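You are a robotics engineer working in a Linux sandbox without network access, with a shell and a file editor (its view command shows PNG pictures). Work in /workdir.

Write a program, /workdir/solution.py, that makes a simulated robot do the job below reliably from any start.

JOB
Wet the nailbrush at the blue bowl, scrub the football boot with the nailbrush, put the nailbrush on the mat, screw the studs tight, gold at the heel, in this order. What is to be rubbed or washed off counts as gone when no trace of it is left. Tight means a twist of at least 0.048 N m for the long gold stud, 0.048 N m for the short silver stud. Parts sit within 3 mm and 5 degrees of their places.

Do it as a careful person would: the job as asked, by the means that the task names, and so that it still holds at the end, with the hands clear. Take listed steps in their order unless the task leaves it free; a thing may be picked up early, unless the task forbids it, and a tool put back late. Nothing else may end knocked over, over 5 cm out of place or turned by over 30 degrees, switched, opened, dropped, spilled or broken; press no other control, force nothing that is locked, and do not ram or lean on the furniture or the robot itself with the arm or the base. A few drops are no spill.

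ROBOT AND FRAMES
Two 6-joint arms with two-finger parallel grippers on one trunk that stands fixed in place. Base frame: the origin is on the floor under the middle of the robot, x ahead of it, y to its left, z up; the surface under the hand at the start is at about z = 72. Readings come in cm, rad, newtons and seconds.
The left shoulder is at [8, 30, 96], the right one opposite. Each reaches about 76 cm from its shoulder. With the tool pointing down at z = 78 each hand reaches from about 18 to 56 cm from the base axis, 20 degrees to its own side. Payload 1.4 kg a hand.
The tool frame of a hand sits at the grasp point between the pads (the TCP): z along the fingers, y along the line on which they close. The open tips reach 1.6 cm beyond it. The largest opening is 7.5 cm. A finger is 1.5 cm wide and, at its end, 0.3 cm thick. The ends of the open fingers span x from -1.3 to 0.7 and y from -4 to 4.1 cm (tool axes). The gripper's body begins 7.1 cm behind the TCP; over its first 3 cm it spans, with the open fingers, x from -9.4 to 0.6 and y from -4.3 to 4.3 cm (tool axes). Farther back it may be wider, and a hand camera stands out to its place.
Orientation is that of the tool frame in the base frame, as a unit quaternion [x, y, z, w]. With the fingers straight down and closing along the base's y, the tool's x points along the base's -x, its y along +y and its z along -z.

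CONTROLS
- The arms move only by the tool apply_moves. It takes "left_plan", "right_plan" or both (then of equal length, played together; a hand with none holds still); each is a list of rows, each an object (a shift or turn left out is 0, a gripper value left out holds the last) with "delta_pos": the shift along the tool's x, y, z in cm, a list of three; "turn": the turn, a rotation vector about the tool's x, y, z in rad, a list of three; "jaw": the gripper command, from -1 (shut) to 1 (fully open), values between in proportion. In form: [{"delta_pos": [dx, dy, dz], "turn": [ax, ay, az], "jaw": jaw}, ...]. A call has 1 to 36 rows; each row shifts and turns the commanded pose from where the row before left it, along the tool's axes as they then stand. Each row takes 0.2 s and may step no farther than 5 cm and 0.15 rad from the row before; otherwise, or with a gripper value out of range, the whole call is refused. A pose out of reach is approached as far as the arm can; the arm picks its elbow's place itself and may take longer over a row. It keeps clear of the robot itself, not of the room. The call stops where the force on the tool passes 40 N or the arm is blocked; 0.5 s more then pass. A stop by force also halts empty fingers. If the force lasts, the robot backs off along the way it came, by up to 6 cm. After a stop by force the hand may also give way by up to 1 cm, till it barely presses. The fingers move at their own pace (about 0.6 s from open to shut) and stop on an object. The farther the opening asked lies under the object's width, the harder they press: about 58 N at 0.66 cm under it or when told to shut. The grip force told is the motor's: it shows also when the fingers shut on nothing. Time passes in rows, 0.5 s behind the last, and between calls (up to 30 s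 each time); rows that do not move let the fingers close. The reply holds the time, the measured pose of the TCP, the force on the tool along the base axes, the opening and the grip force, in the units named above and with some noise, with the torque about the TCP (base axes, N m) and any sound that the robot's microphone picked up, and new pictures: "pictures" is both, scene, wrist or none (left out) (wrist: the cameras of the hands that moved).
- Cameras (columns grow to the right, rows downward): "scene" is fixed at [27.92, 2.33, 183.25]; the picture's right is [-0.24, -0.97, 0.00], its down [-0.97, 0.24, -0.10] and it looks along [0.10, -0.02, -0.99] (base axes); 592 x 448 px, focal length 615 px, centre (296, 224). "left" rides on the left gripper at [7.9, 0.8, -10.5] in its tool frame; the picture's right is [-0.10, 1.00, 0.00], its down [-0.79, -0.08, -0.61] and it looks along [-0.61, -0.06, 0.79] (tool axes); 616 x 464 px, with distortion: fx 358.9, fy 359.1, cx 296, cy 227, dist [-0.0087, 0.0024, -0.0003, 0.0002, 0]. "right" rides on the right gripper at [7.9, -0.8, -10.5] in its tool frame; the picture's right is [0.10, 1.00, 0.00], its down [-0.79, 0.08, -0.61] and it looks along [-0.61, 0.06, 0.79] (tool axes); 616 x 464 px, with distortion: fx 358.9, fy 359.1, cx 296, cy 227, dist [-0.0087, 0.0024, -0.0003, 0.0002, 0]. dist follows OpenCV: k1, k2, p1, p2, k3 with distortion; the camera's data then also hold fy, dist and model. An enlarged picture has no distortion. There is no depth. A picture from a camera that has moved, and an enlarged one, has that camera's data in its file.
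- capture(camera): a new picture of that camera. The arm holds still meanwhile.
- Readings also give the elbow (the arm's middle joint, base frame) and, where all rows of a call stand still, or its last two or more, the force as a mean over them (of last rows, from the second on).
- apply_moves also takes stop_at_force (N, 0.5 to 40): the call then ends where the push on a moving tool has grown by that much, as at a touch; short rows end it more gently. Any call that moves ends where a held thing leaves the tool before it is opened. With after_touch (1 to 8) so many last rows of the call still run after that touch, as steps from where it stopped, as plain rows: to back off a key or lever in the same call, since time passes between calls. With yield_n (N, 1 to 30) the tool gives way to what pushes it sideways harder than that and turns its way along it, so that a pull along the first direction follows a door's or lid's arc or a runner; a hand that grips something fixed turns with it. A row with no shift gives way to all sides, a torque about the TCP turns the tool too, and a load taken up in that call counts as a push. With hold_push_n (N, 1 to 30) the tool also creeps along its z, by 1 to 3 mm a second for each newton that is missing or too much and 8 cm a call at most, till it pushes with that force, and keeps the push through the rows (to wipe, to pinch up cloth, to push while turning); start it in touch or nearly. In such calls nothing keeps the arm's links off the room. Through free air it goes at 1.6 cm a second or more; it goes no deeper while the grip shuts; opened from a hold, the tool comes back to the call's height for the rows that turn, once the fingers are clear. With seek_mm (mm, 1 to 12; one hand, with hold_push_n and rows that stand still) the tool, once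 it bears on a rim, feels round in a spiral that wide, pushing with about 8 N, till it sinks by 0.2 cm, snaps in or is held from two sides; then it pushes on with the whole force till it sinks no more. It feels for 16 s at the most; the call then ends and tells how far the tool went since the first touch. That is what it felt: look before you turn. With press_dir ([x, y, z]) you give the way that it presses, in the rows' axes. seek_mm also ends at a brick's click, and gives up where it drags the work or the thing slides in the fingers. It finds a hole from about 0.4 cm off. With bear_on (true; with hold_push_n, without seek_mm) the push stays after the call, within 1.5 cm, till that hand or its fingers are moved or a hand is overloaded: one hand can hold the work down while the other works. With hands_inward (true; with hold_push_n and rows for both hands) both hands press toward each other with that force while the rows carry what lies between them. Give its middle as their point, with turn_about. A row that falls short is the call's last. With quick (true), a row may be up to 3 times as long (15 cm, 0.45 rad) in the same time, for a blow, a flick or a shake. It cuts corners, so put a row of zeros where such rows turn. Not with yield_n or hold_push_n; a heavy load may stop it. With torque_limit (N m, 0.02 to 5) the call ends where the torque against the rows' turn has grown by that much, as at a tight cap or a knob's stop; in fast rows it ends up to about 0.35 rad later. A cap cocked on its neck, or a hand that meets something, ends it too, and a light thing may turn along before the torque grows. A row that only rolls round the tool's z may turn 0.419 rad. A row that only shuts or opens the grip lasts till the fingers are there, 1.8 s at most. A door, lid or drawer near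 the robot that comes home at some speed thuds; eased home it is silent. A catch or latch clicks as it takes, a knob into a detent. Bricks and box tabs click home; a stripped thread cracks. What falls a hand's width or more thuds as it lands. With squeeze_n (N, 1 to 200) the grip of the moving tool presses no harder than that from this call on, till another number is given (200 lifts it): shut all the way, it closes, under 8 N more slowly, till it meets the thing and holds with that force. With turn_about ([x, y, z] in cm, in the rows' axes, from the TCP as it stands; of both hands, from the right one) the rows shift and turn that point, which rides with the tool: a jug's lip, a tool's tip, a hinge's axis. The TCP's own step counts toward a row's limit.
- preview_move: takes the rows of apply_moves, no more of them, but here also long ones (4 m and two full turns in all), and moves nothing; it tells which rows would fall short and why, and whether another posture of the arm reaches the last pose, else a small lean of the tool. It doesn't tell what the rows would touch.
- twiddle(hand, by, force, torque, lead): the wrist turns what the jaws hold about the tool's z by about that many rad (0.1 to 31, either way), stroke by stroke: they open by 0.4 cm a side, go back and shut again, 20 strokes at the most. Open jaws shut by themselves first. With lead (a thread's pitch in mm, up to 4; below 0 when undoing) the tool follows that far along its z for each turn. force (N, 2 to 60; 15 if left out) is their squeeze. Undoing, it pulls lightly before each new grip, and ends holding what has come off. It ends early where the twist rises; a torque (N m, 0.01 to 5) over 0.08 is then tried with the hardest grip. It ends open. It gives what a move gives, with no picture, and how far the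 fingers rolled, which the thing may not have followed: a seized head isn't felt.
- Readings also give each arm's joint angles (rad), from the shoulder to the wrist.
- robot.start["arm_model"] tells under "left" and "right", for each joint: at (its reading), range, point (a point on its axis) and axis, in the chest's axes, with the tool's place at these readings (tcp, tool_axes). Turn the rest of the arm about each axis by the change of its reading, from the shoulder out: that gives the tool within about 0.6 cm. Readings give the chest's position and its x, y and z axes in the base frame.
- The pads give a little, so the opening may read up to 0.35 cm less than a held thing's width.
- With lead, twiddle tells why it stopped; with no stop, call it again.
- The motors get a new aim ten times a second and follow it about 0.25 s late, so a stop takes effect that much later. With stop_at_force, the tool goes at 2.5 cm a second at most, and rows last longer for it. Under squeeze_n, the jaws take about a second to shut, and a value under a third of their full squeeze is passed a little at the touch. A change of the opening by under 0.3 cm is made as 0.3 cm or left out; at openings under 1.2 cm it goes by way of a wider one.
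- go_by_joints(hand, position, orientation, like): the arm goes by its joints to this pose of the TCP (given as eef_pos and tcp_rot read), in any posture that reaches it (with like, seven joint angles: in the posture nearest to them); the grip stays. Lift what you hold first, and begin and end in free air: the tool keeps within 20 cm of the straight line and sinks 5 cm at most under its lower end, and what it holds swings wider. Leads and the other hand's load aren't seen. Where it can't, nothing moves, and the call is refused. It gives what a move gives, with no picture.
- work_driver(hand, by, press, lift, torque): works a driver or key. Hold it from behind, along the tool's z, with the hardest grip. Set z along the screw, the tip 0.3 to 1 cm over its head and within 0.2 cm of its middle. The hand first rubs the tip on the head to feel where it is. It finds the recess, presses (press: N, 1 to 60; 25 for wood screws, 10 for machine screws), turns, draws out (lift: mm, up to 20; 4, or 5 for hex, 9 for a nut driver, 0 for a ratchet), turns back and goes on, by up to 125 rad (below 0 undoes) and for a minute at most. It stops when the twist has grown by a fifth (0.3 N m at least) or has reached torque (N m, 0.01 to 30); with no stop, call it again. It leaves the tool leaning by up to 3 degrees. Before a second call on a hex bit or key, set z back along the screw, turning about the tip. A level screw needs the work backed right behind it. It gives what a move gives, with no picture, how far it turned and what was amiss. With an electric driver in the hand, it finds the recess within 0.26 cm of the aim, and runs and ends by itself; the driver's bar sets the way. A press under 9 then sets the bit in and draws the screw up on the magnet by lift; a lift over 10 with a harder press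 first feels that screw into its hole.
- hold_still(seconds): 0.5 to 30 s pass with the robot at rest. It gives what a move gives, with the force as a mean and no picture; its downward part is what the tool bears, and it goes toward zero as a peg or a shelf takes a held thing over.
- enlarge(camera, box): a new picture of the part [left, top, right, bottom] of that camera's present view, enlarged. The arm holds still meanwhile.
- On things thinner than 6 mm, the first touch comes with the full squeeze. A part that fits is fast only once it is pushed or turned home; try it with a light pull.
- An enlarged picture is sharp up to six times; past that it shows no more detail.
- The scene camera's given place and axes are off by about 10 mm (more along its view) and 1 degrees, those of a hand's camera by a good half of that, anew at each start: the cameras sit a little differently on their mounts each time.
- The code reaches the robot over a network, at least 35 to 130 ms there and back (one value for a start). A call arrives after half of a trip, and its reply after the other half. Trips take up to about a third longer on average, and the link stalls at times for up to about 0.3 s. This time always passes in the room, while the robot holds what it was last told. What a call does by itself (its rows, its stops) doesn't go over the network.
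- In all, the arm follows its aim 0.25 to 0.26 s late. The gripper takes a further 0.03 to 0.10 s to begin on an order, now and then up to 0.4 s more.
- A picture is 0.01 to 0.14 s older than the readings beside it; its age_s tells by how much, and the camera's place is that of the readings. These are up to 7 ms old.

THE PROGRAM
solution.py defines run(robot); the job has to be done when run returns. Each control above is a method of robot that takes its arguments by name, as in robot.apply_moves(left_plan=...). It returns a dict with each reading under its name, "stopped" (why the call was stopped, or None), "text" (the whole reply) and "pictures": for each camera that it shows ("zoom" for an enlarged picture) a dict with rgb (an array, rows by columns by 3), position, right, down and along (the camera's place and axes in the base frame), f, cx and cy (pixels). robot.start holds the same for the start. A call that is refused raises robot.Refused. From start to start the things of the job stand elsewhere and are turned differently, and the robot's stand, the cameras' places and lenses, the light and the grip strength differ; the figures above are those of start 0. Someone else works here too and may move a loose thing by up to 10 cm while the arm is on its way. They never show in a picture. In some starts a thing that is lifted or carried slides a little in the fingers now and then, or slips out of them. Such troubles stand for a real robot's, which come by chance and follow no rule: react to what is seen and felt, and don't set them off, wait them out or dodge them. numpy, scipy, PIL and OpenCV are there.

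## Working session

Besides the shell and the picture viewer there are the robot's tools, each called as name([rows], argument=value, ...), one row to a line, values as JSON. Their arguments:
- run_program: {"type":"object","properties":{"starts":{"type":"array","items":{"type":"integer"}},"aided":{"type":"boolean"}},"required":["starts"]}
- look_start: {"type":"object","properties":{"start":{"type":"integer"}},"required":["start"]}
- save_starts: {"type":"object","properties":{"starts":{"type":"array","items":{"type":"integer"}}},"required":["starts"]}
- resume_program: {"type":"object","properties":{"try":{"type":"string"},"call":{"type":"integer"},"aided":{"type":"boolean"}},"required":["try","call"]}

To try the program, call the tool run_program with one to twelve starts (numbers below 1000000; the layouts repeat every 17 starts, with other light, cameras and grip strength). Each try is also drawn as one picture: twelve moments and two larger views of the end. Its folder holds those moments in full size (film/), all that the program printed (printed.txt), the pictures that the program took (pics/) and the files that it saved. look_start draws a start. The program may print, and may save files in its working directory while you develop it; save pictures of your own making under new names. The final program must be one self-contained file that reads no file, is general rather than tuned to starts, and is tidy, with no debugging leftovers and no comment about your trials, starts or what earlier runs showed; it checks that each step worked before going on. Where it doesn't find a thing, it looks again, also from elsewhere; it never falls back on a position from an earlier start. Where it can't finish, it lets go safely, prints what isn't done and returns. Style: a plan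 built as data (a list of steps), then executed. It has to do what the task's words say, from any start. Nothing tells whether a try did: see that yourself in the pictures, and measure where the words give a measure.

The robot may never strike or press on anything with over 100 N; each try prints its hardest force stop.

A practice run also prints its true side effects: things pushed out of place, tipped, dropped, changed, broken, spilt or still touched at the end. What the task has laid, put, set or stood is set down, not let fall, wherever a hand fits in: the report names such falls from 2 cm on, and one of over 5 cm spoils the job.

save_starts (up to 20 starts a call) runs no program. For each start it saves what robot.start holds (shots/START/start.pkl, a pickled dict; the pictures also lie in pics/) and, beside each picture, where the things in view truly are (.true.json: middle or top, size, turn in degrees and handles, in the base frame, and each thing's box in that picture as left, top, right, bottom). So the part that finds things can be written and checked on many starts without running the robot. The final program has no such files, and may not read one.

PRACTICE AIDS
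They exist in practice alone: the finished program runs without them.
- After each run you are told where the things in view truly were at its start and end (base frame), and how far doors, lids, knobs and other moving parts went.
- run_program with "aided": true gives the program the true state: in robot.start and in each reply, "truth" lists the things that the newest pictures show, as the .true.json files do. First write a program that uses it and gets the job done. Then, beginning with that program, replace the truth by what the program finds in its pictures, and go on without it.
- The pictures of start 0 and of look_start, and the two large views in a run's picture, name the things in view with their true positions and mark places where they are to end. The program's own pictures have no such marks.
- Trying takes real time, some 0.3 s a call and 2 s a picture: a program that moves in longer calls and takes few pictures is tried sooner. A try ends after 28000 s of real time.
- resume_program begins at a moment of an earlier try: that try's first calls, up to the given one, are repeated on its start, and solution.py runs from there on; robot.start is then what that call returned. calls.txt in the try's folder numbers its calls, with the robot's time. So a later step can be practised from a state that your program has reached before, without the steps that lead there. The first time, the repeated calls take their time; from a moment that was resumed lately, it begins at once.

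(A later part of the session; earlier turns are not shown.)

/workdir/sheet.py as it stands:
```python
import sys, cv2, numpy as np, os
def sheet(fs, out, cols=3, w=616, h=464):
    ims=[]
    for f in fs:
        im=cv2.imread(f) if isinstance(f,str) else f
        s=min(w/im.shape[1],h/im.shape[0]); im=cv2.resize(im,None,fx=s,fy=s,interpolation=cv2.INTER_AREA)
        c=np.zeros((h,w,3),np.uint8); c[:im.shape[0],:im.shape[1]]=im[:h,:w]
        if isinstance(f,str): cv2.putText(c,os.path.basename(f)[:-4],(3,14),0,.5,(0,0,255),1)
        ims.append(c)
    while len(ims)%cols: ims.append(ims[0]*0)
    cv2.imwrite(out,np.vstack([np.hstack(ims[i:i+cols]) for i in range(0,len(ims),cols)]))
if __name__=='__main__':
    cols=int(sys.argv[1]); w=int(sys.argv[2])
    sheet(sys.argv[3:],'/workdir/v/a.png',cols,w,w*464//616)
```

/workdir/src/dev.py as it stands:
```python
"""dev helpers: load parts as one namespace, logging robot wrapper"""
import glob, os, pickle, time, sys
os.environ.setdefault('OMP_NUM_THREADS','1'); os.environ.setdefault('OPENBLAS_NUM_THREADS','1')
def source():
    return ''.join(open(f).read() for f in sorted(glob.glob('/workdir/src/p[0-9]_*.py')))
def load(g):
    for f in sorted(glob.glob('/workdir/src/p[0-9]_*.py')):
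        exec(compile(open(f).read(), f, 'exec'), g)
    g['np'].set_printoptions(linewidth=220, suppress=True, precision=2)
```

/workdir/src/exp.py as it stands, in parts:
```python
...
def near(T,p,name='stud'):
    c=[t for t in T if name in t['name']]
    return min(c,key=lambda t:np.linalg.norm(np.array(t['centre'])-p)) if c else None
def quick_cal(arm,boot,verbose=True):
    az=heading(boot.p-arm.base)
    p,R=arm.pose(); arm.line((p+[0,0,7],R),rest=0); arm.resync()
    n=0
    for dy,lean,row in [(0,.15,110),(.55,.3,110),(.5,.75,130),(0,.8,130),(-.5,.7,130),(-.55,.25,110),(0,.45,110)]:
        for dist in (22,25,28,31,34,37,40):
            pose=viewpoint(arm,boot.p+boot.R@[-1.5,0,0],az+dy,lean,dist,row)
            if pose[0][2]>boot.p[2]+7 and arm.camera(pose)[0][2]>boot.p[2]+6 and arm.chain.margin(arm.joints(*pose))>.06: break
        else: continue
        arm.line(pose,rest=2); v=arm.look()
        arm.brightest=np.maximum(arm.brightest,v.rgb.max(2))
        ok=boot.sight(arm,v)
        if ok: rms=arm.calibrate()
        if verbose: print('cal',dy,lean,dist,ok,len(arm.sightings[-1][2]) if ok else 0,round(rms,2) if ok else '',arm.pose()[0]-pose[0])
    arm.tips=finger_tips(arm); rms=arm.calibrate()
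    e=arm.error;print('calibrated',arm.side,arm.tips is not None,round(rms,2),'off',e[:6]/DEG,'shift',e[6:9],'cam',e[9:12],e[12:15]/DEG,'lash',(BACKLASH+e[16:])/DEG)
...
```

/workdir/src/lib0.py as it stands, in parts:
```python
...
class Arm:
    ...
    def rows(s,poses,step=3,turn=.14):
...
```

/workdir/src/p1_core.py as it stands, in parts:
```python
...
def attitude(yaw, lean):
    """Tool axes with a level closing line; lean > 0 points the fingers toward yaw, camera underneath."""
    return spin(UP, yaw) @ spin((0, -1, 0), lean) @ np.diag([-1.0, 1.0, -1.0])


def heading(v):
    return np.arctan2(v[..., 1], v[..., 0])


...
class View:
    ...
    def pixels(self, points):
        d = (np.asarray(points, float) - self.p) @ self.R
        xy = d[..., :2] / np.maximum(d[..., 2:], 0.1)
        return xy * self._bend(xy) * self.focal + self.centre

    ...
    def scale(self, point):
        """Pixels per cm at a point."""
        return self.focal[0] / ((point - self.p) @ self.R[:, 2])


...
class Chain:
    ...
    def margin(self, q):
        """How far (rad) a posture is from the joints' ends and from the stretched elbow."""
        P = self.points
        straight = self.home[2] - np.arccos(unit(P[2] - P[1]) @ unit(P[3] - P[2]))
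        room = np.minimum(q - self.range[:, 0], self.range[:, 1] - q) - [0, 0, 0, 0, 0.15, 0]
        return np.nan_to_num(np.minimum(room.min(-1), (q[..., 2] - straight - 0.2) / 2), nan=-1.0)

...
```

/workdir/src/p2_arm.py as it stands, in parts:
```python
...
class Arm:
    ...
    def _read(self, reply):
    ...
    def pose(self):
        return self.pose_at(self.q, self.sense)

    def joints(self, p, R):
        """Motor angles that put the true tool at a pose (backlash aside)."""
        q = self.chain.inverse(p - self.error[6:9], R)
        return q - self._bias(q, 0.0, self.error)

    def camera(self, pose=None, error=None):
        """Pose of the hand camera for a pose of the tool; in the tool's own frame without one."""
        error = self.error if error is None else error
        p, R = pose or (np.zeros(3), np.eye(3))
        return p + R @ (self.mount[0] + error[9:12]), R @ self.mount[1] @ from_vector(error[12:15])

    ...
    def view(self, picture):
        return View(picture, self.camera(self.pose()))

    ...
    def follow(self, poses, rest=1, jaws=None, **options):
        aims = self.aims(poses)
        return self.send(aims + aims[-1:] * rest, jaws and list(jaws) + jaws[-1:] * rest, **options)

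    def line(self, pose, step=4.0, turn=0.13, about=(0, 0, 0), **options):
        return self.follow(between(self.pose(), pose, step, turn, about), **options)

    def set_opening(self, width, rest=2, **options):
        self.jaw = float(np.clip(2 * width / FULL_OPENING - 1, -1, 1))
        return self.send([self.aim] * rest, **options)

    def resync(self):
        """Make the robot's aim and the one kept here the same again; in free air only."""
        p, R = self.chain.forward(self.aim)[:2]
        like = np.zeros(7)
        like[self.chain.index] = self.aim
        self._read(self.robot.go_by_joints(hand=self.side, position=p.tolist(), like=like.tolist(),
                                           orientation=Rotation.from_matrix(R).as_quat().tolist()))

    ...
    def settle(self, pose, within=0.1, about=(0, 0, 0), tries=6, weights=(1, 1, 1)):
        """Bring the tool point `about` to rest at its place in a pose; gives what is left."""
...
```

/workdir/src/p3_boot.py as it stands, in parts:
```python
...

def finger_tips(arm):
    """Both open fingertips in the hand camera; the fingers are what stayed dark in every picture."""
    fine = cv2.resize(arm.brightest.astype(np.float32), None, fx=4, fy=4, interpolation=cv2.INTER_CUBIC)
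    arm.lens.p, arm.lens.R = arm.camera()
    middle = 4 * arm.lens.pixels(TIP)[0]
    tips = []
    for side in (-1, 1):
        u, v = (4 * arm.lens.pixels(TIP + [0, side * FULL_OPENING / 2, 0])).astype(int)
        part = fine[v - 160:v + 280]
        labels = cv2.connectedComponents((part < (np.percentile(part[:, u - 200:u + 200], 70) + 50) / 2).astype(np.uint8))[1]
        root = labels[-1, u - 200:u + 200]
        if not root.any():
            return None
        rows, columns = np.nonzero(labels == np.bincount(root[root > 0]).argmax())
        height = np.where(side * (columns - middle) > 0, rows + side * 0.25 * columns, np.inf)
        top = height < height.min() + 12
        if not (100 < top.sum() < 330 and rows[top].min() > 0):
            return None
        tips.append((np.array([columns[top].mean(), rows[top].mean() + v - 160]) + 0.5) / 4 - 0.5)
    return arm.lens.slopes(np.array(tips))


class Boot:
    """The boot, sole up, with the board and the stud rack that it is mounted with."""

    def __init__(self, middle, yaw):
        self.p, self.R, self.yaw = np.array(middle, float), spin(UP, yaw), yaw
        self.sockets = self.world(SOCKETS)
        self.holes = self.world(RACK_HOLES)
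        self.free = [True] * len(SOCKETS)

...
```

View /workdir/v/a.png

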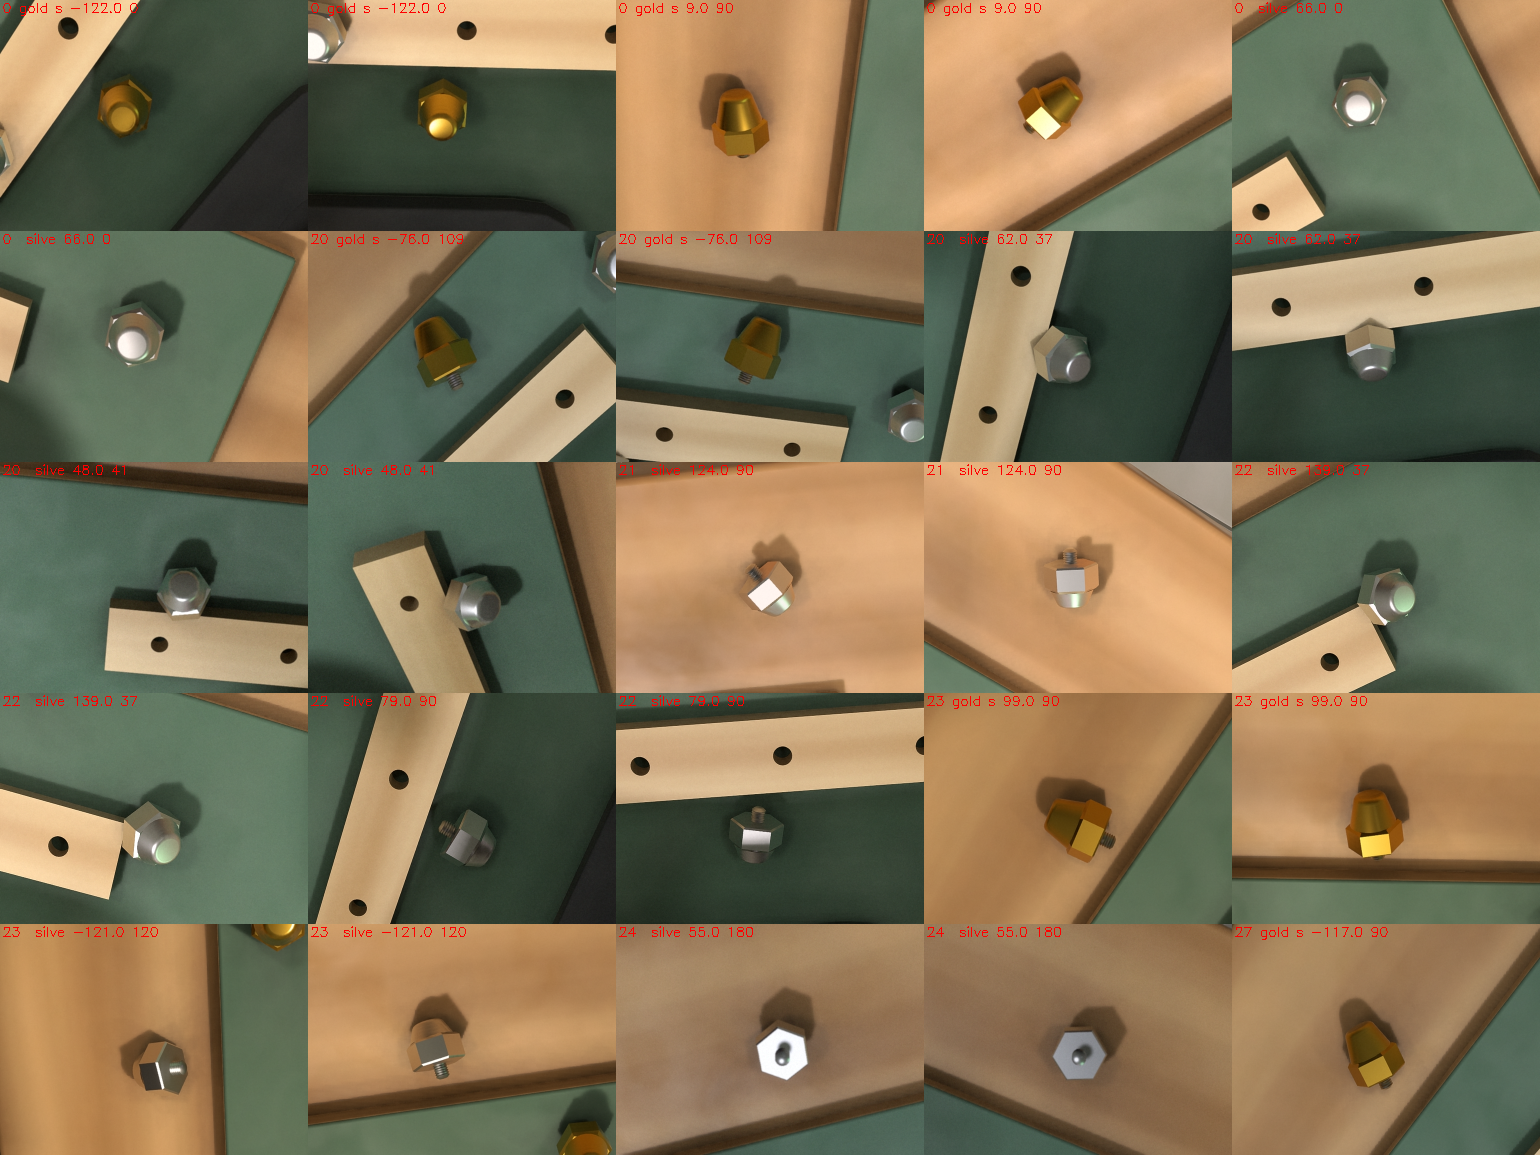

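```bash
cd /workdir && python3 - <<'E'
s=open('src/exp.py').read()
s=s.replace("[(0,.15,110),(.55,.3,110),(.5,.75,130),(0,.8,130),(-.5,.7,130),(-.55,.25,110),(0,.45,110)]","[(0,.1,110),(.55,.2,100),(.45,.65,55),(0,.7,50),(-.45,.6,60),(-.5,.15,110),(0,.4,80)]")
s+='''
def startno():
    return int(os.getcwd().split('start')[-1])
import os
def gpoint(lean):
    d=np.array([np.sin(lean),0,np.cos(lean)]); f=np.array([-np.cos(lean),0,np.sin(lean)])
    s=np.clip(.2*(1/np.tan(max(lean,.01))-np.tan(lean)),-.35,.7)
    return np.array([.5,0,1.58])-.25*d+s*f
def at(point,yaw,lean,G=None):
    R=attitude(yaw,lean); return point-R@(gpoint(lean) if G is None else G),R
def say(tag,arm,G=np.zeros(3),ref=np.zeros(3)):
    p,R=arm.pose(); r=arm.reply
    print(tag,'t%.0f'%r['clock'],'at',p+R@G-ref,'yaw %.1f'%(heading(R[:,1])/DEG-90),'open %.2f'%arm.opening,'grip',r[arm.side+'_grip_force'],'F',arm.force,'M',r[arm.side+'_moment'],r['stopped'] or '', ' '.join(l for l in r['text'].split('\\n') if 'sound' in l or 'hear' in l))
def tz(robot,arm,point,width,ref):
    import json
    arm.lens.p,arm.lens.R=arm.camera(arm.pose()); size=arm.lens.size
    half=size/2*np.clip(width*arm.lens.scale(point)/size[0],1/6,1.); mid=np.clip(arm.lens.pixels(point),half,size-half)
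    r=robot.enlarge(camera=arm.side,box=[float(v) for v in np.r_[mid-half,mid+half]])
    t=near(r.get('truth',[]),point)
    if t: print('   truth',np.array(t['centre'])-ref,t['yaw'],t['tilt'])
    return arm.view(r['pictures']['zoom']),t
'''
open('src/exp.py','w').write(s)
E
cat > solution.py <<'E'
import sys; sys.path.insert(0,'/workdir/src')
import dev,pickle,time; dev.load(globals()); exec(open('/workdir/src/exp.py').read())
def run(robot):
    T=robot.start['truth']; b=near(T,0,'boot')['centre']
    boot=Boot([b[0],b[1],86.4],0)
    L=Arm(robot,'left')
    quick_cal(L,boot)
    n=startno(); lean={1:0,18:45,35:0,52:45}[n]*DEG
    c=np.array([32.6,3.8,73.8]); yaw=(123-180)*DEG
    G=gpoint(lean)
    L.jaw=-0.05
    L.line(at(c+[0,0,21],yaw,lean),rest=0); L.line(at(c+[0,0,3],yaw,lean)); L.resync()
    L.settle(at(c+[0,0,2.5],yaw,lean),.1,G); tz(robot,L,c,6,c)
    L.line(at(c+[0,0,.1],yaw,lean),step=.7); L.settle(at(c,yaw,lean),.08,G); say('at stud',L,G,c); tz(robot,L,c,6,c)
    L.set_opening(0,rest=7,squeeze_n=20); say('shut',L,G,c); tz(robot,L,c,6,c)
    L.line(at(c+[0,0,4],yaw,lean),step=1); say('lift',L,G,c); v,t=tz(robot,L,c+[0,0,4],6,c)
    L.line(at(c+[0,0,20],yaw,lean),rest=0)
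    k=boot.sockets[3]; az=heading(k-L.base); y0=az+.5
    h=k+[0,0,.9]
    L.line(at(h+[0,0,4],y0,lean),rest=0); L.line(at(h+[0,0,.6],y0,lean),step=.8)
    L.settle(at(h+[0,0,.3],y0,lean),.06,G); say('over',L,G,h); tz(robot,L,h,5,k)
    for i in range(4):
        L.follow([at(h+[0,0,.1-.25*i],y0,lean)],rest=2); say('down',L,G,h)
    tz(robot,L,h,5,k)
    if n==1:
        for i in range(6):
            r=robot.twiddle(hand='left',by=6.3,force=15,torque=.06,lead=1.0); L._read(r); say('tw',L,G,h)
            print([l for l in r['text'].split('\n') if not l.startswith(('left_','right_','chest'))]); tz(robot,L,h,5,k)
    else:
        z=(L.pose()[0]+L.pose()[1]@G-h)[2]
        for s in range(10):
            L.follow([at(h+[0,0,z-.15],y0-a,lean) for a in np.linspace(0,np.pi/3,9)[1:]],rest=1); say('stroke',L,G,h)
            z=(L.pose()[0]+L.pose()[1]@G-h)[2]
            L.set_opening(3.0); v,t=tz(robot,L,h,5,k)
            if t: z=t['centre'][2]-.1-h[2]
            L.follow([at(h+[0,0,z+.1],y0-a,lean) for a in np.linspace(np.pi/3,0,9)[1:]],rest=1)
            L.settle(at(h+[0,0,z],y0,lean),.1,G,tries=3); say(' back',L,G,h)
            L.set_opening(0,rest=6)
        L.set_opening(3.0)
    p,R=L.pose(); L.line((p+[0,0,6],R))
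E
```

```text
(no output)
```

run_program(starts=[1,18,35], aided=true)

```text
start 1: the program crashed; ended at 35 s after 32 calls; force stops 0; side effects: boot stud4 is still touched; picture: runs/008_start1/film.png
truly, at the start (base frame, cm): nailbrush middle [31.9, -20.1, 74.1], turned 90.0 degrees; blue bowl middle [54.4, -24.8, 74.5], turned -122.0 degrees; football boot middle [50.0, 14.0, 82.0], turned -90.0 degrees; mat top [36.5, -20.0, 72.3], turned -90.0 degrees; long gold stud middle [32.5, 24.6, 74.1], turned -175.0 degrees; long gold stud middle [32.5, 12.6, 74.1], turned -98.0 degrees; short silver stud middle [42.7, 31.4, 73.9], turned 116.0 degrees; short silver stud middle [40.4, 21.9, 73.9], turned 146.0 degrees; short silver stud middle [32.6, 3.8, 73.9], turned 123.0 degrees; short silver stud middle [43.1, -1.1, 73.9], turned 108.0 degrees; iron shoe last middle [50.0, 14.0, 79.0], turned -90.0 degrees; small green work board middle [45.0, 14.0, 72.9], turned -90.0 degrees
truly, at the end (base frame, cm): nailbrush middle [31.9, -20.1, 74.1], turned 90.0 degrees; blue bowl middle [54.4, -24.8, 74.5], turned -122.0 degrees; football boot middle [50.0, 14.0, 82.0], turned -90.0 degrees; mat top [36.5, -20.0, 72.3], turned -90.0 degrees; long gold stud middle [32.5, 24.6, 74.1], turned -175.0 degrees; long gold stud middle [32.5, 12.6, 74.1], turned -98.0 degrees; short silver stud middle [42.7, 31.4, 73.9], turned 116.0 degrees; short silver stud middle [33.3, 3.3, 93.9], turned 124.0 degrees; short silver stud middle [43.1, -1.1, 73.9], turned 108.0 degrees; small green work board middle [45.0, 14.0, 72.9], turned -90.0 degrees; iron shoe last middle [50.0, 14.0, 79.0], turned -90.0 degrees
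cal 0.55 0.2 22 True 6 0.47 [-0.88  0.05  0.44]
cal 0.45 0.65 22 True 6 0.64 [-0.37  0.27 -0.58]
cal 0 0.7 22 True 5 0.73 [ 0.72 -0.63 -0.16]
cal -0.45 0.6 22 True 4 0.72 [ 0.06 -0.22 -0.12]
cal 0 0.4 22 True 5 0.73 [ 0.05  0.02 -0.06]
calibrated left False 0.73 off [ 0.09  0.32 -0.38 -1.3   1.81  2.84] shift [-1.01 -0.23 -0.05] cam [ 0.66  0.68 -0.98] [-0.34  0.36 -0.14] lash [ 0.18  0.07  0.03  0.03  0.07 -0.02]
   truth [0.  0.  0.1] 123.0 0
at stud t28 at [ 0.05 -0.02  0.01] yaw -57.2 open 3.60 grip 0.0 F [-2.3  1.6  0.7] M [-0.02, 0.02, -0.04]  
   truth [0.  0.  0.1] 123.0 0
shut t32 at [ 0.14 -0.14  0.07] yaw -57.1 open 1.65 grip 16.2 F [-2.19  1.88  0.64] M [-0.01, 0.04, -0.01]  
   truth [0.3 0.1 0.2] 124.0 5
lift t34 at [-0.02 -0.07  3.92] yaw -56.9 open 1.65 grip 15.9 F [-1.2  0.9 -2.3] M [0.01, -0.06, -0.03]  
   truth [0.1 0.1 4. ] 124.0 6
Traceback (most recent call last):
  File "solution.py", line 20, in run
    L.line(at(h+[0,0,4],y0,lean),rest=0); L.line(at(h+[0,0,.6],y0,lean),step=.8)
    ~~~~~~^^^^^^^^^^^^^^^^^^^^^^^^^^^^^^
  File "/workdir/src/p2_arm.py", line 170, in line
    return self.follow(between(self.pose(), pose, step, turn, about), **options)
           ~~~~~~~~~~~^^^^^^^^^^^^^^^^^^^^^^^^^^^^^^^^^^^^^^^^^^^^^^^^^^^^^^^^^^
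  File "/workdir/src/p2_arm.py", line 166, in follow
    aims = self.aims(poses)
  File "/workdir/src/p2_arm.py", line 156, in aims
    raise Trouble(f"the {self.side} arm cannot reach there")
<run_path>.Trouble: the left arm cannot reach there

start 18: the program ran to its end; ended at 223 s after 127 calls; force stops 3, the hardest at 40 N; side effects: none; picture: runs/008_start18/film.png
truly, at the start (base frame, cm): nailbrush middle [31.9, -20.1, 74.1], turned 90.0 degrees; blue bowl middle [54.4, -24.8, 74.5], turned -122.0 degrees; football boot middle [50.0, 14.0, 82.0], turned -90.0 degrees; mat top [36.5, -20.0, 72.3], turned -90.0 degrees; long gold stud middle [32.5, 24.6, 74.1], turned -175.0 degrees; long gold stud middle [32.5, 12.6, 74.1], turned -98.0 degrees; short silver stud middle [42.7, 31.4, 73.9], turned 116.0 degrees; short silver stud middle [40.4, 21.9, 73.9], turned 146.0 degrees; short silver stud middle [32.6, 3.8, 73.9], turned 123.0 degrees; short silver stud middle [43.1, -1.1, 73.9], turned 108.0 degrees; iron shoe last middle [50.0, 14.0, 79.0], turned -90.0 degrees; small green work board middle [45.0, 14.0, 72.9], turned -90.0 degrees; leaflet middle [80.9, 48.5, 85.3], turned -90.0 degrees
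truly, at the end (base frame, cm): nailbrush middle [31.9, -20.1, 74.1], turned 90.0 degrees; blue bowl middle [54.4, -24.8, 74.5], turned -122.0 degrees; football boot middle [51.2, 14.4, 82.0], turned -97.0 degrees; mat top [36.5, -20.0, 72.3], turned -90.0 degrees; long gold stud middle [32.6, 24.6, 74.1], turned -175.0 degrees; short silver stud middle [42.8, 31.4, 73.9], turned 116.0 degrees; short silver stud middle [40.5, 21.9, 73.9], turned 146.0 degrees; short silver stud middle [43.1, -1.1, 73.9], turned 107.0 degrees; iron shoe last middle [51.1, 14.4, 79.0], turned -97.0 degrees; small green work board middle [45.1, 14.0, 72.9], turned -90.0 degrees; leaflet middle [80.9, 3.5, 85.3], turned -90.0 degrees
e commanded pose is now the measured one 
stroke t134 at [ 8.92 -3.34 -1.19] yaw -48.8 open 0.00 grip 0.2 F [-1.3 -0.1  3.7] M [0.09, 0.17, 0.56] stopped in row 12 (left hand): the arm was blocked (hand on something outside); the commanded pose is now the measured one 
   truth [ -3.96 -12.22 -12.5 ] 107.0 0
 back t146 at [ 6.28 -1.78 -0.58] yaw 7.0 open 2.98 grip 0.0 F [ 1.3 -0.6  2. ] M [0.12, 0.01, 0.02] stopped in row 5 (left hand): the arm was blocked (hand on something outside); the commanded pose is now the measured one 
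stroke t152 at [ 8.71 -3.78 -1.13] yaw -49.6 open 0.00 grip 0.0 F [-2.8 -0.3  3.7] M [0.12, 0.18, 0.51] stopped in row 12 (left hand): the arm was blocked (hand on something outside); the commanded pose is now the measured one 
   truth [ -3.96 -12.22 -12.5 ] 107.0 0
 back t163 at [ 6.3  -2.45 -0.49] yaw 6.1 open 2.98 grip 0.0 F [-0.2 -0.1  1.7] M [0.07, 0.07, 0.03] stopped in row 5 (left hand): the arm was blocked (hand on something outside); the commanded pose is now the measured one 
stroke t170 at [ 8.78 -3.8  -1.13] yaw -49.5 open 0.00 grip 0.2 F [-2.8  0.2  4.4] M [0.23, 0.19, 0.54] stopped in row 12 (left hand): the arm was blocked (hand on something outside); the commanded pose is now the measured one 
   truth [ -3.96 -12.22 -12.5 ] 107.0 0
 back t181 at [ 6.4  -2.5  -0.58] yaw 5.4 open 2.98 grip 0.0 F [ 0.7 -0.9  2.2] M [0.05, 0.04, 0.02] stopped in row 5 (left hand): the arm was blocked (hand on something outside); the commanded pose is now the measured one 
stroke t188 at [ 8.72 -3.8  -1.16] yaw -49.7 open 0.00 grip 0.1 F [-2.5  0.3  3. ] M [0.04, 0.16, 0.56] stopped in row 12 (left hand): the arm was blocked (hand on something outside); the commanded pose is now the measured one 
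   truth [ -3.96 -12.22 -12.5 ] 107.0 0
 back t199 at [ 6.28 -2.53 -0.52] yaw 4.0 open 2.98 grip 0.0 F [-0.5 -0.8  1.4] M [0.04, 0.04, 0.0] stopped in row 5 (left hand): the arm was blocked (hand on something outside); the commanded pose is now the measured one 
stroke t205 at [ 8.76 -3.76 -1.12] yaw -49.5 open 0.00 grip 0.1 F [-1.7  0.7  3.4] M [0.2, 0.23, 0.49] stopped in row 12 (left hand): the arm was blocked (hand on something outside); the commanded pose is now the measured one 
   truth [ -3.96 -12.22 -12.5 ] 107.0 0
 back t216 at [ 6.62 -2.69 -0.57] yaw 5.5 open 2.98 grip 0.0 F [ 1.7 -0.3  2. ] M [0.02, 0.04, 0.03] stopped in row 5 (left hand): the arm was blocked (hand on something outside); the commanded pose is now the measured one

start 35: the program crashed; ended at 32 s after 29 calls; force stops 0; side effects: boot stud4 is still touched; picture: runs/008_start35/film.png
truly, at the start (base frame, cm): nailbrush middle [31.9, -20.1, 74.1], turned 90.0 degrees; blue bowl middle [54.4, -24.8, 74.5], turned -122.0 degrees; football boot middle [50.0, 14.0, 82.0], turned -90.0 degrees; mat top [36.5, -20.0, 72.3], turned -90.0 degrees; long gold stud middle [32.5, 24.6, 74.1], turned -175.0 degrees; long gold stud middle [32.5, 12.6, 74.1], turned -98.0 degrees; short silver stud middle [42.7, 31.4, 73.9], turned 116.0 degrees; short silver stud middle [40.4, 21.9, 73.9], turned 146.0 degrees; short silver stud middle [32.6, 3.8, 73.9], turned 123.0 degrees; short silver stud middle [43.1, -1.1, 73.9], turned 108.0 degrees; iron shoe last middle [50.0, 14.0, 79.0], turned -90.0 degrees; small green work board middle [45.0, 14.0, 72.9], turned -90.0 degrees; leaflet middle [80.9, 48.5, 85.3], turned -90.0 degrees
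truly, at the end (base frame, cm): nailbrush middle [31.9, -20.1, 74.1], turned 90.0 degrees; blue bowl middle [54.4, -24.8, 74.5], turned -122.0 degrees; football boot middle [50.0, 14.0, 82.0], turned -90.0 degrees; mat top [36.5, -20.0, 72.3], turned -90.0 degrees; long gold stud middle [32.5, 24.6, 74.1], turned -175.0 degrees; long gold stud middle [32.5, 12.6, 74.1], turned -98.0 degrees; short silver stud middle [42.7, 31.4, 73.9], turned 116.0 degrees; short silver stud middle [33.2, 3.6, 94.1], turned 124.0 degrees; short silver stud middle [43.1, -1.1, 73.9], turned 108.0 degrees; small green work board middle [45.0, 14.0, 72.9], turned -90.0 degrees; iron shoe last middle [50.0, 14.0, 79.0], turned -90.0 degrees
cal 0.55 0.2 22 True 6 0.45 [-0.55 -0.49  0.28]
cal 0.45 0.65 22 True 6 0.57 [-0.42  0.22 -0.65]
cal 0 0.7 22 True 5 0.6 [ 0.39  0.01 -0.12]
cal -0.45 0.6 22 True 4 0.63 [-0.01 -0.04 -0.05]
cal 0 0.4 22 True 5 0.63 [-0.01  0.08 -0.04]
calibrated left False 0.63 off [ 0.35  0.41 -0.29 -1.39  1.8   3.8 ] shift [-0.89 -0.06  0.01] cam [ 0.45 -0.06 -0.67] [-0.02 -0.12 -0.45] lash [0.19 0.07 0.03 0.02 0.09 0.02]
   truth [0.  0.  0.1] 123.0 0
at stud t25 at [-0.03 -0.02 -0.06] yaw -57.4 open 3.60 grip 0.1 F [-1.  1. -2.] M [0.03, 0.03, 0.04]  
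   truth [0.  0.  0.1] 123.0 0
shut t28 at [ 0.17 -0.21  0.06] yaw -57.4 open 1.79 grip 16.7 F [-1.04  0.87 -0.61] M [0.03, 0.0, 0.01]  
   truth [ 0.6 -0.1  0.2] 123.0 23
lift t30 at [-0.   -0.05  3.95] yaw -57.2 open 1.79 grip 15.9 F [-1.3  0.6 -3.3] M [-0.03, -0.05, -0.02]  
   truth [0.3 0.  4.1] 123.0 23
Traceback (most recent call last):
  File "solution.py", line 20, in run
    L.line(at(h+[0,0,4],y0,lean),rest=0); L.line(at(h+[0,0,.6],y0,lean),step=.8)
    ~~~~~~^^^^^^^^^^^^^^^^^^^^^^^^^^^^^^
  File "/workdir/src/p2_arm.py", line 170, in line
    return self.follow(between(self.pose(), pose, step, turn, about), **options)
           ~~~~~~~~~~~^^^^^^^^^^^^^^^^^^^^^^^^^^^^^^^^^^^^^^^^^^^^^^^^^^^^^^^^^^
  File "/workdir/src/p2_arm.py", line 166, in follow
    aims = self.aims(poses)
  File "/workdir/src/p2_arm.py", line 156, in aims
    raise Trouble(f"the {self.side} arm cannot reach there")
<run_path>.Trouble: the left arm cannot reach there
```

```bash
cd /workdir && sed -n 8,26p runs/008_start18/printed.txt | cut -c1-260; ls runs/008_start18/pics/*zoom.png | head -8; python3 sheet.py 4 390 $(ls runs/008_start18/pics/*zoom.png | head -7) $(ls runs/008_start35/pics/*zoom.png | head -4) runs/008_start18/film/$(ls runs/008_start18/film | sed -n 4p)
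```

```text
at stud t26 at [-0.04  0.    0.05] yaw -56.7 open 3.60 grip 0.0 F [-1.2  2.1  0.6] M [0.05, 0.05, -0.03]  
   truth [0.  0.  0.1] 123.0 0
shut t29 at [ 0.02 -0.05  0.05] yaw -56.7 open 0.03 grip 0.1 F [-1.39  1.43  1.54] M [0.03, 0.02, -0.05]  
   truth [ 0.2 -0.9  0. ] 168.0 35
lift t31 at [ 0.2  -0.19  4.15] yaw -57.0 open 0.03 grip 0.1 F [-1.3 -0.4 -2.1] M [-0.02, -0.04, 0.08]  
   truth [ 0.2 -0.9  0. ] 168.0 35
over t42 at [-0.06  0.06  0.28] yaw 3.4 open 0.03 grip 0.1 F [-1.8 -0.5  0.5] M [0.02, 0.04, 0.08]  
   truth [ -3.96 -12.22 -12.5 ] 108.0 0
down t44 at [-0.09  0.1   0.13] yaw 4.2 open 0.03 grip 0.1 F [0.59 0.45 1.98] M [-0.01, 0.12, -0.07]  
down t45 at [-0.12  0.14 -0.29] yaw 4.1 open 0.03 grip 0.1 F [0.19 0.27 2.05] M [-0.01, 0.09, 0.01]  
down t46 at [-0.14  0.02 -0.44] yaw 3.6 open 0.03 grip 0.0 F [-0.02  0.35  2.24] M [0.04, 0.07, 0.04]  
down t47 at [-0.14  0.03 -0.68] yaw 3.8 open 0.03 grip 0.0 F [ 0.4  -0.36  2.35] M [0.08, 0.07, -0.01]  
   truth [ -3.96 -12.22 -12.5 ] 108.0 0
stroke t50 at [ 0.22 -0.07 -0.72] yaw -55.6 open 0.03 grip 0.0 F [-6.  -0.3  0.2] M [0.03, -0.04, 0.07]  
   truth [ -3.96 -12.22 -12.5 ] 108.0 0
 back t56 at [ 2.89 -0.76 -0.62] yaw -5.6 open 3.01 grip 0.0 F [ 3.7 -2.4 -0.4] M [0.03, 0.07, 0.06] stopped in row 4 (left hand): the force on the tool passed its limit at 40 N (the readings are from after the stop); the commanded pose is now the measured one
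stroke t63 at [ 8.53 -3.89 -0.97] yaw -50.5 open 0.03 grip 0.1 F [-2.9  0.9  3.1] M [0.2, 0.2, 0.55] stopped in row 13 (left hand): the arm was blocked (hand on something outside); the commanded pose is now the measured one 
   truth [ -3.96 -12.22 -12.5 ] 107.0 0
 back t74 at [ 6.54 -2.74 -0.57] yaw 6.2 open 3.04 grip 0.0 F [0.1 0.4 0.8] M [0.05, 0.04, 0.05] stopped in row 5 (left hand): the arm was blocked (hand on something outside); the commanded pose is now the measured one 
runs/008_start18/pics/024_zoom.png
runs/008_start18/pics/030_zoom.png
runs/008_start18/pics/033_zoom.png
runs/008_start18/pics/035_zoom.png
runs/008_start18/pics/047_zoom.png
runs/008_start18/pics/053_zoom.png
runs/008_start18/pics/056_zoom.png
runs/008_start18/pics/066_zoom.png
```

View /workdir/v/a.png

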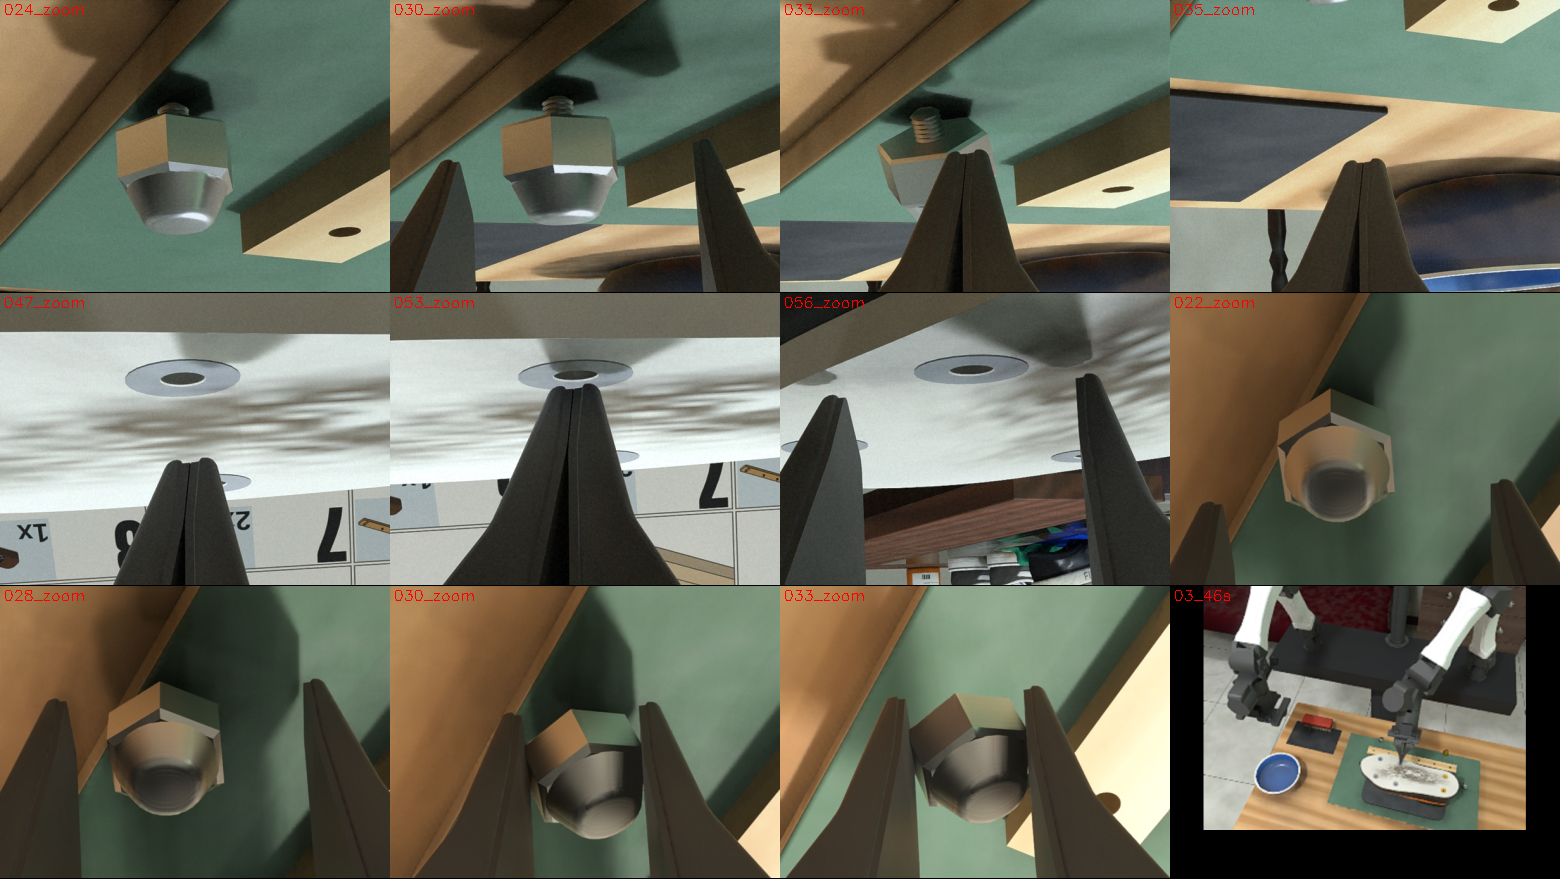

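```bash
cd /workdir && cat > src/off.py <<'E'
import sys; sys.path.insert(0,'/workdir/src'); sys.path.insert(0,'/workdir')
import dev,pickle,json,glob,time; dev.load(globals())
from PIL import Image
from sheet import sheet
def pic(f):
    d=json.load(open(f[:-4]+'.json')); d['rgb']=np.array(Image.open(f).convert('RGB')); return d
def show(ims,cols=4,w=None,out='/workdir/v/a.png'):
    ims=[np.dstack([i]*3) if i.ndim==2 else i for i in ims]
    if w: ims=[cv2.resize(i,(w,w*i.shape[0]//i.shape[1]),interpolation=cv2.INTER_AREA) for i in ims]
    H=max(i.shape[0] for i in ims); W=max(i.shape[1] for i in ims)
    ims=[np.pad(i,((0,H-i.shape[0]),(0,W-i.shape[1]),(0,0))) for i in ims]
    while len(ims)%cols: ims.append(0*ims[0])
    Image.fromarray(np.vstack([np.hstack(ims[i:i+cols]) for i in range(0,len(ims),cols)]).astype(np.uint8)).save(out)
E
cat > /tmp/g4.py <<'E'
exec(open('/workdir/src/off.py').read())
ims=[]
for d in ['008_start1','008_start18','008_start35','007_start11']:
    fs=sorted(glob.glob(f'runs/{d}/pics/*_left.png'))[1:]
    b=np.max([pic(f)['rgb'].max(2) for f in fs],0); ims.append(b[100:320,100:500])
    ims.append(pic(fs[0])['rgb'][100:320,100:500]);ims.append(pic(fs[1])['rgb'][100:320,100:500])
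show(ims,3)
E
python3 /tmp/g4.py
```

```text
(no output)
```

View /workdir/v/a.png

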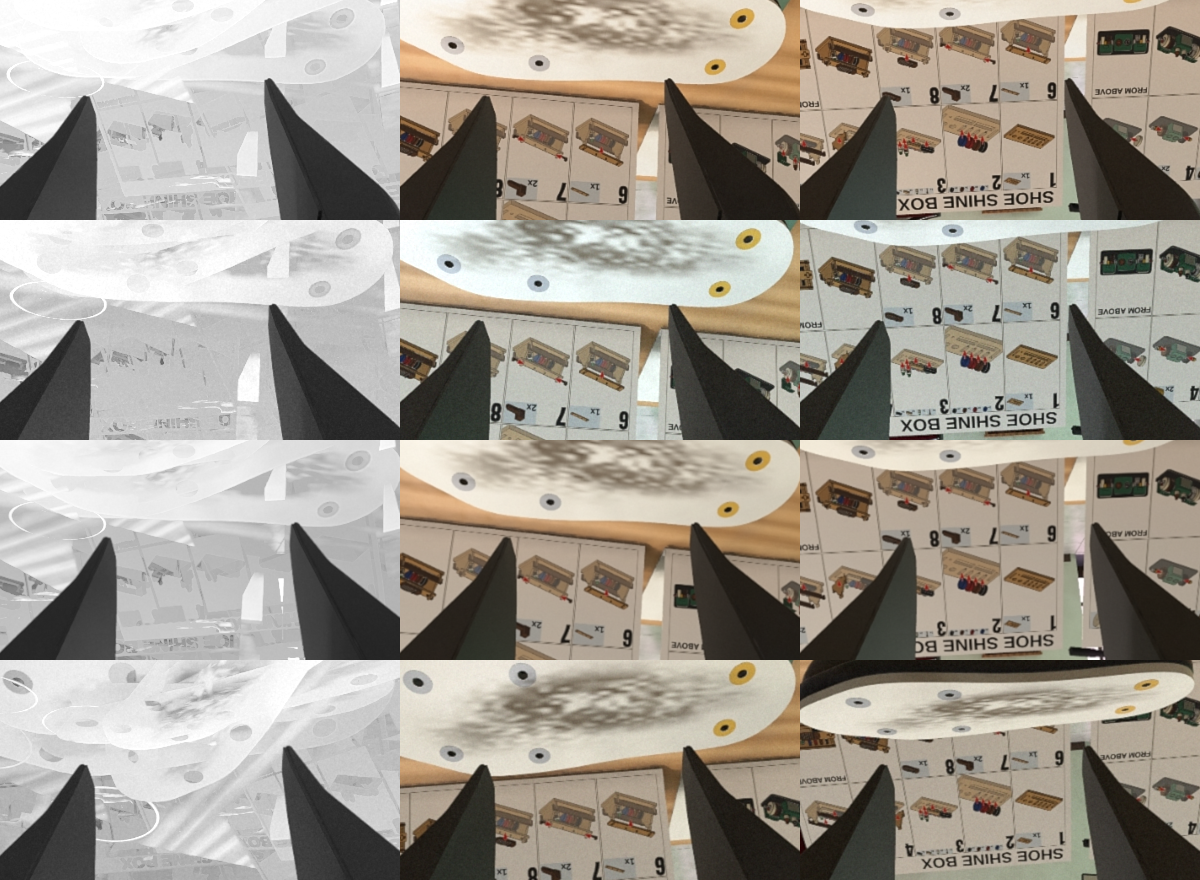

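```bash
cd /workdir && cat > /tmp/g5.py <<'E'
exec(open('/workdir/src/off.py').read())
import inspect
class R: pass
R.start=pickle.load(open('shots/1/start.pkl','rb'))
arm=Arm(R,'left')
print(arm.mount)
arm.lens.p,arm.lens.R=arm.camera()
print(arm.lens.pixels(TIP+np.outer([-1,1],[0,3.88,0])))
for d in ['008_start1','008_start18','008_start35','007_start11']:
    fs=sorted(glob.glob(f'runs/{d}/pics/*_left.png'))[1:]
    arm.brightest=np.max([pic(f)['rgb'].max(2) for f in fs],0)
    src=open('src/p3_boot.py').read(); src=src[src.index('def finger_tips'):src.index('class Boot')].replace("        if not (100","        print(top.sum(),rows[top].min(),columns[top].mean()/4,(rows[top].mean()+v-160)/4)\n        if 0 and not (100")
    exec(src); print(finger_tips(arm))
E
python3 /tmp/g5.py
```

```text
(array([  7.8 ,   0.73, -10.56]), array([[-0.1 , -0.79, -0.61],
       [ 1.  , -0.08, -0.06],
       [ 0.  , -0.61,  0.79]]))
[[198.31 192.71]
 [396.31 175.98]]
339 173 186.37315634218288 197.50442477876106
264 168 368.2064393939394 180.1818181818182
[[-0.31 -0.08]
 [ 0.2  -0.13]]
362 192 179.99378453038673 202.02348066298342
298 191 372.40855704697987 185.76006711409394
[[-0.32 -0.07]
 [ 0.21 -0.12]]
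338 178 207.2707100591716 198.65902366863907
289 185 394.8313148788927 184.38754325259515
[[-0.25 -0.08]
 [ 0.27 -0.12]]
337 208 183.7574183976261 206.06379821958456
320 198 387.159375 187.6328125
[[-0.31 -0.06]
 [ 0.25 -0.11]]
```

```bash
cd /workdir && sed -i 's/100 < top.sum() < 330/150 < top.sum() < 520/' src/p3_boot.py && cat > /tmp/g6.py <<'E'
exec(open('/workdir/src/off.py').read())
class R: pass
R.start=pickle.load(open('shots/1/start.pkl','rb'))
arm=Arm(R,'left')
print(arm.chain.range)
k=np.array([47.06,11.12,86.4]); az=heading(k-arm.base)
for z in (2,3,4,6,8,10):
  for dy in (.5,0,-.55):
    q=arm.joints(k+[0,0,z],attitude(az+dy,0)); print(z,dy,q,arm.chain.margin(q))
E
python3 /tmp/g6.py
```

```text
[[-2.58  3.02]
 [-1.54  2.06]
 [ 0.03  3.05]
 [-1.54  1.54]
 [ 0.03  3.11]
 [-2.06  2.06]]
2 0.5 [0.39 0.98 0.76 1.4  1.57 0.46] 0.13682241517739646
2 0 [0.43 1.02 0.69 1.43 1.57 0.  ] 0.10161220682290617
2 -0.55 [ 0.48  0.97  0.78  1.39  1.57 -0.5 ] 0.1437259662479624
3 0.5 [0.39 0.99 0.71 1.45 1.57 0.46] 0.09063369575435942
3 0 [0.43 1.03 0.62 1.49 1.57 0.  ] 0.05072845825707395
3 -0.55 [ 0.48  0.98  0.72  1.44  1.57 -0.5 ] 0.09826592439355553
4 0.5 [0.39 1.   0.65 1.5  1.57 0.46] 0.03950849144916191
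4 0 [0.43 1.05 0.54 1.54 1.57 0.  ] -0.008502282747754553
4 -0.55 [ 0.48  0.99  0.66  1.49  1.57 -0.5 ] 0.04827635378412598
6 0.5 [0.39 1.06 0.45 1.63 1.57 0.46] -0.09511842001386306
6 0 [0.43  nan  nan  nan 1.57 0.  ] -1.0
6 -0.55 [ 0.48  1.04  0.49  1.61  1.57 -0.5 ] -0.07907921471245105
8 0.5 [0.39  nan  nan  nan 1.57 0.46] -1.0
8 0 [0.43  nan  nan  nan 1.57 0.  ] -1.0
8 -0.55 [ 0.48   nan   nan   nan  1.57 -0.5 ] -1.0
10 0.5 [0.39  nan  nan  nan 1.57 0.46] -1.0
10 0 [0.43  nan  nan  nan 1.57 0.  ] -1.0
10 -0.55 [ 0.48   nan   nan   nan  1.57 -0.5 ] -1.0
```

```bash
cd /workdir && python3 - <<'E'
s=open('solution.py').read()
s=s.replace("c=np.array([32.6,3.8,73.8]); yaw=(123-180)*DEG","c=np.array([32.6,3.8,73.8]); yaw=(123-180)*DEG\n    if lean==0: c=np.array([32.5,12.6,73.8]); yaw=-38*DEG")
s=s.replace("L.line(at(c+[0,0,20],yaw,lean),rest=0)","L.line(at(c+[0,0,16],yaw,lean),rest=0)")
s=s.replace("k=boot.sockets[3];","k=boot.sockets[3 if lean else 1];").replace("at(h+[0,0,4],y0,lean)","at(h+[0,0,2.2],y0,lean)")
s=s.replace("if t: z=t['centre'][2]-.1-h[2]","if not t or np.linalg.norm(t['centre']-h)>1.5 or L.reply['stopped']: break\n            z=t['centre'][2]-(.1 if lean else .3)-h[2]")
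s=s.replace("L.line((p+[0,0,6],R))","L.line((p+[0,0,2.5],R))")
s=s.replace("say('lift',L,G,c);","say('lift',L,G,c)\n    if L.opening<1: return\n   ")
open('solution.py','w').write(s)
E
grep -n "lift" -A3 solution.py
```

```text
17:    L.line(at(c+[0,0,4],yaw,lean),step=1); say('lift',L,G,c)
18-    if L.opening<1: return
19-    v,t=tz(robot,L,c+[0,0,4],6,c)
20-    L.line(at(c+[0,0,16],yaw,lean),rest=0)
```

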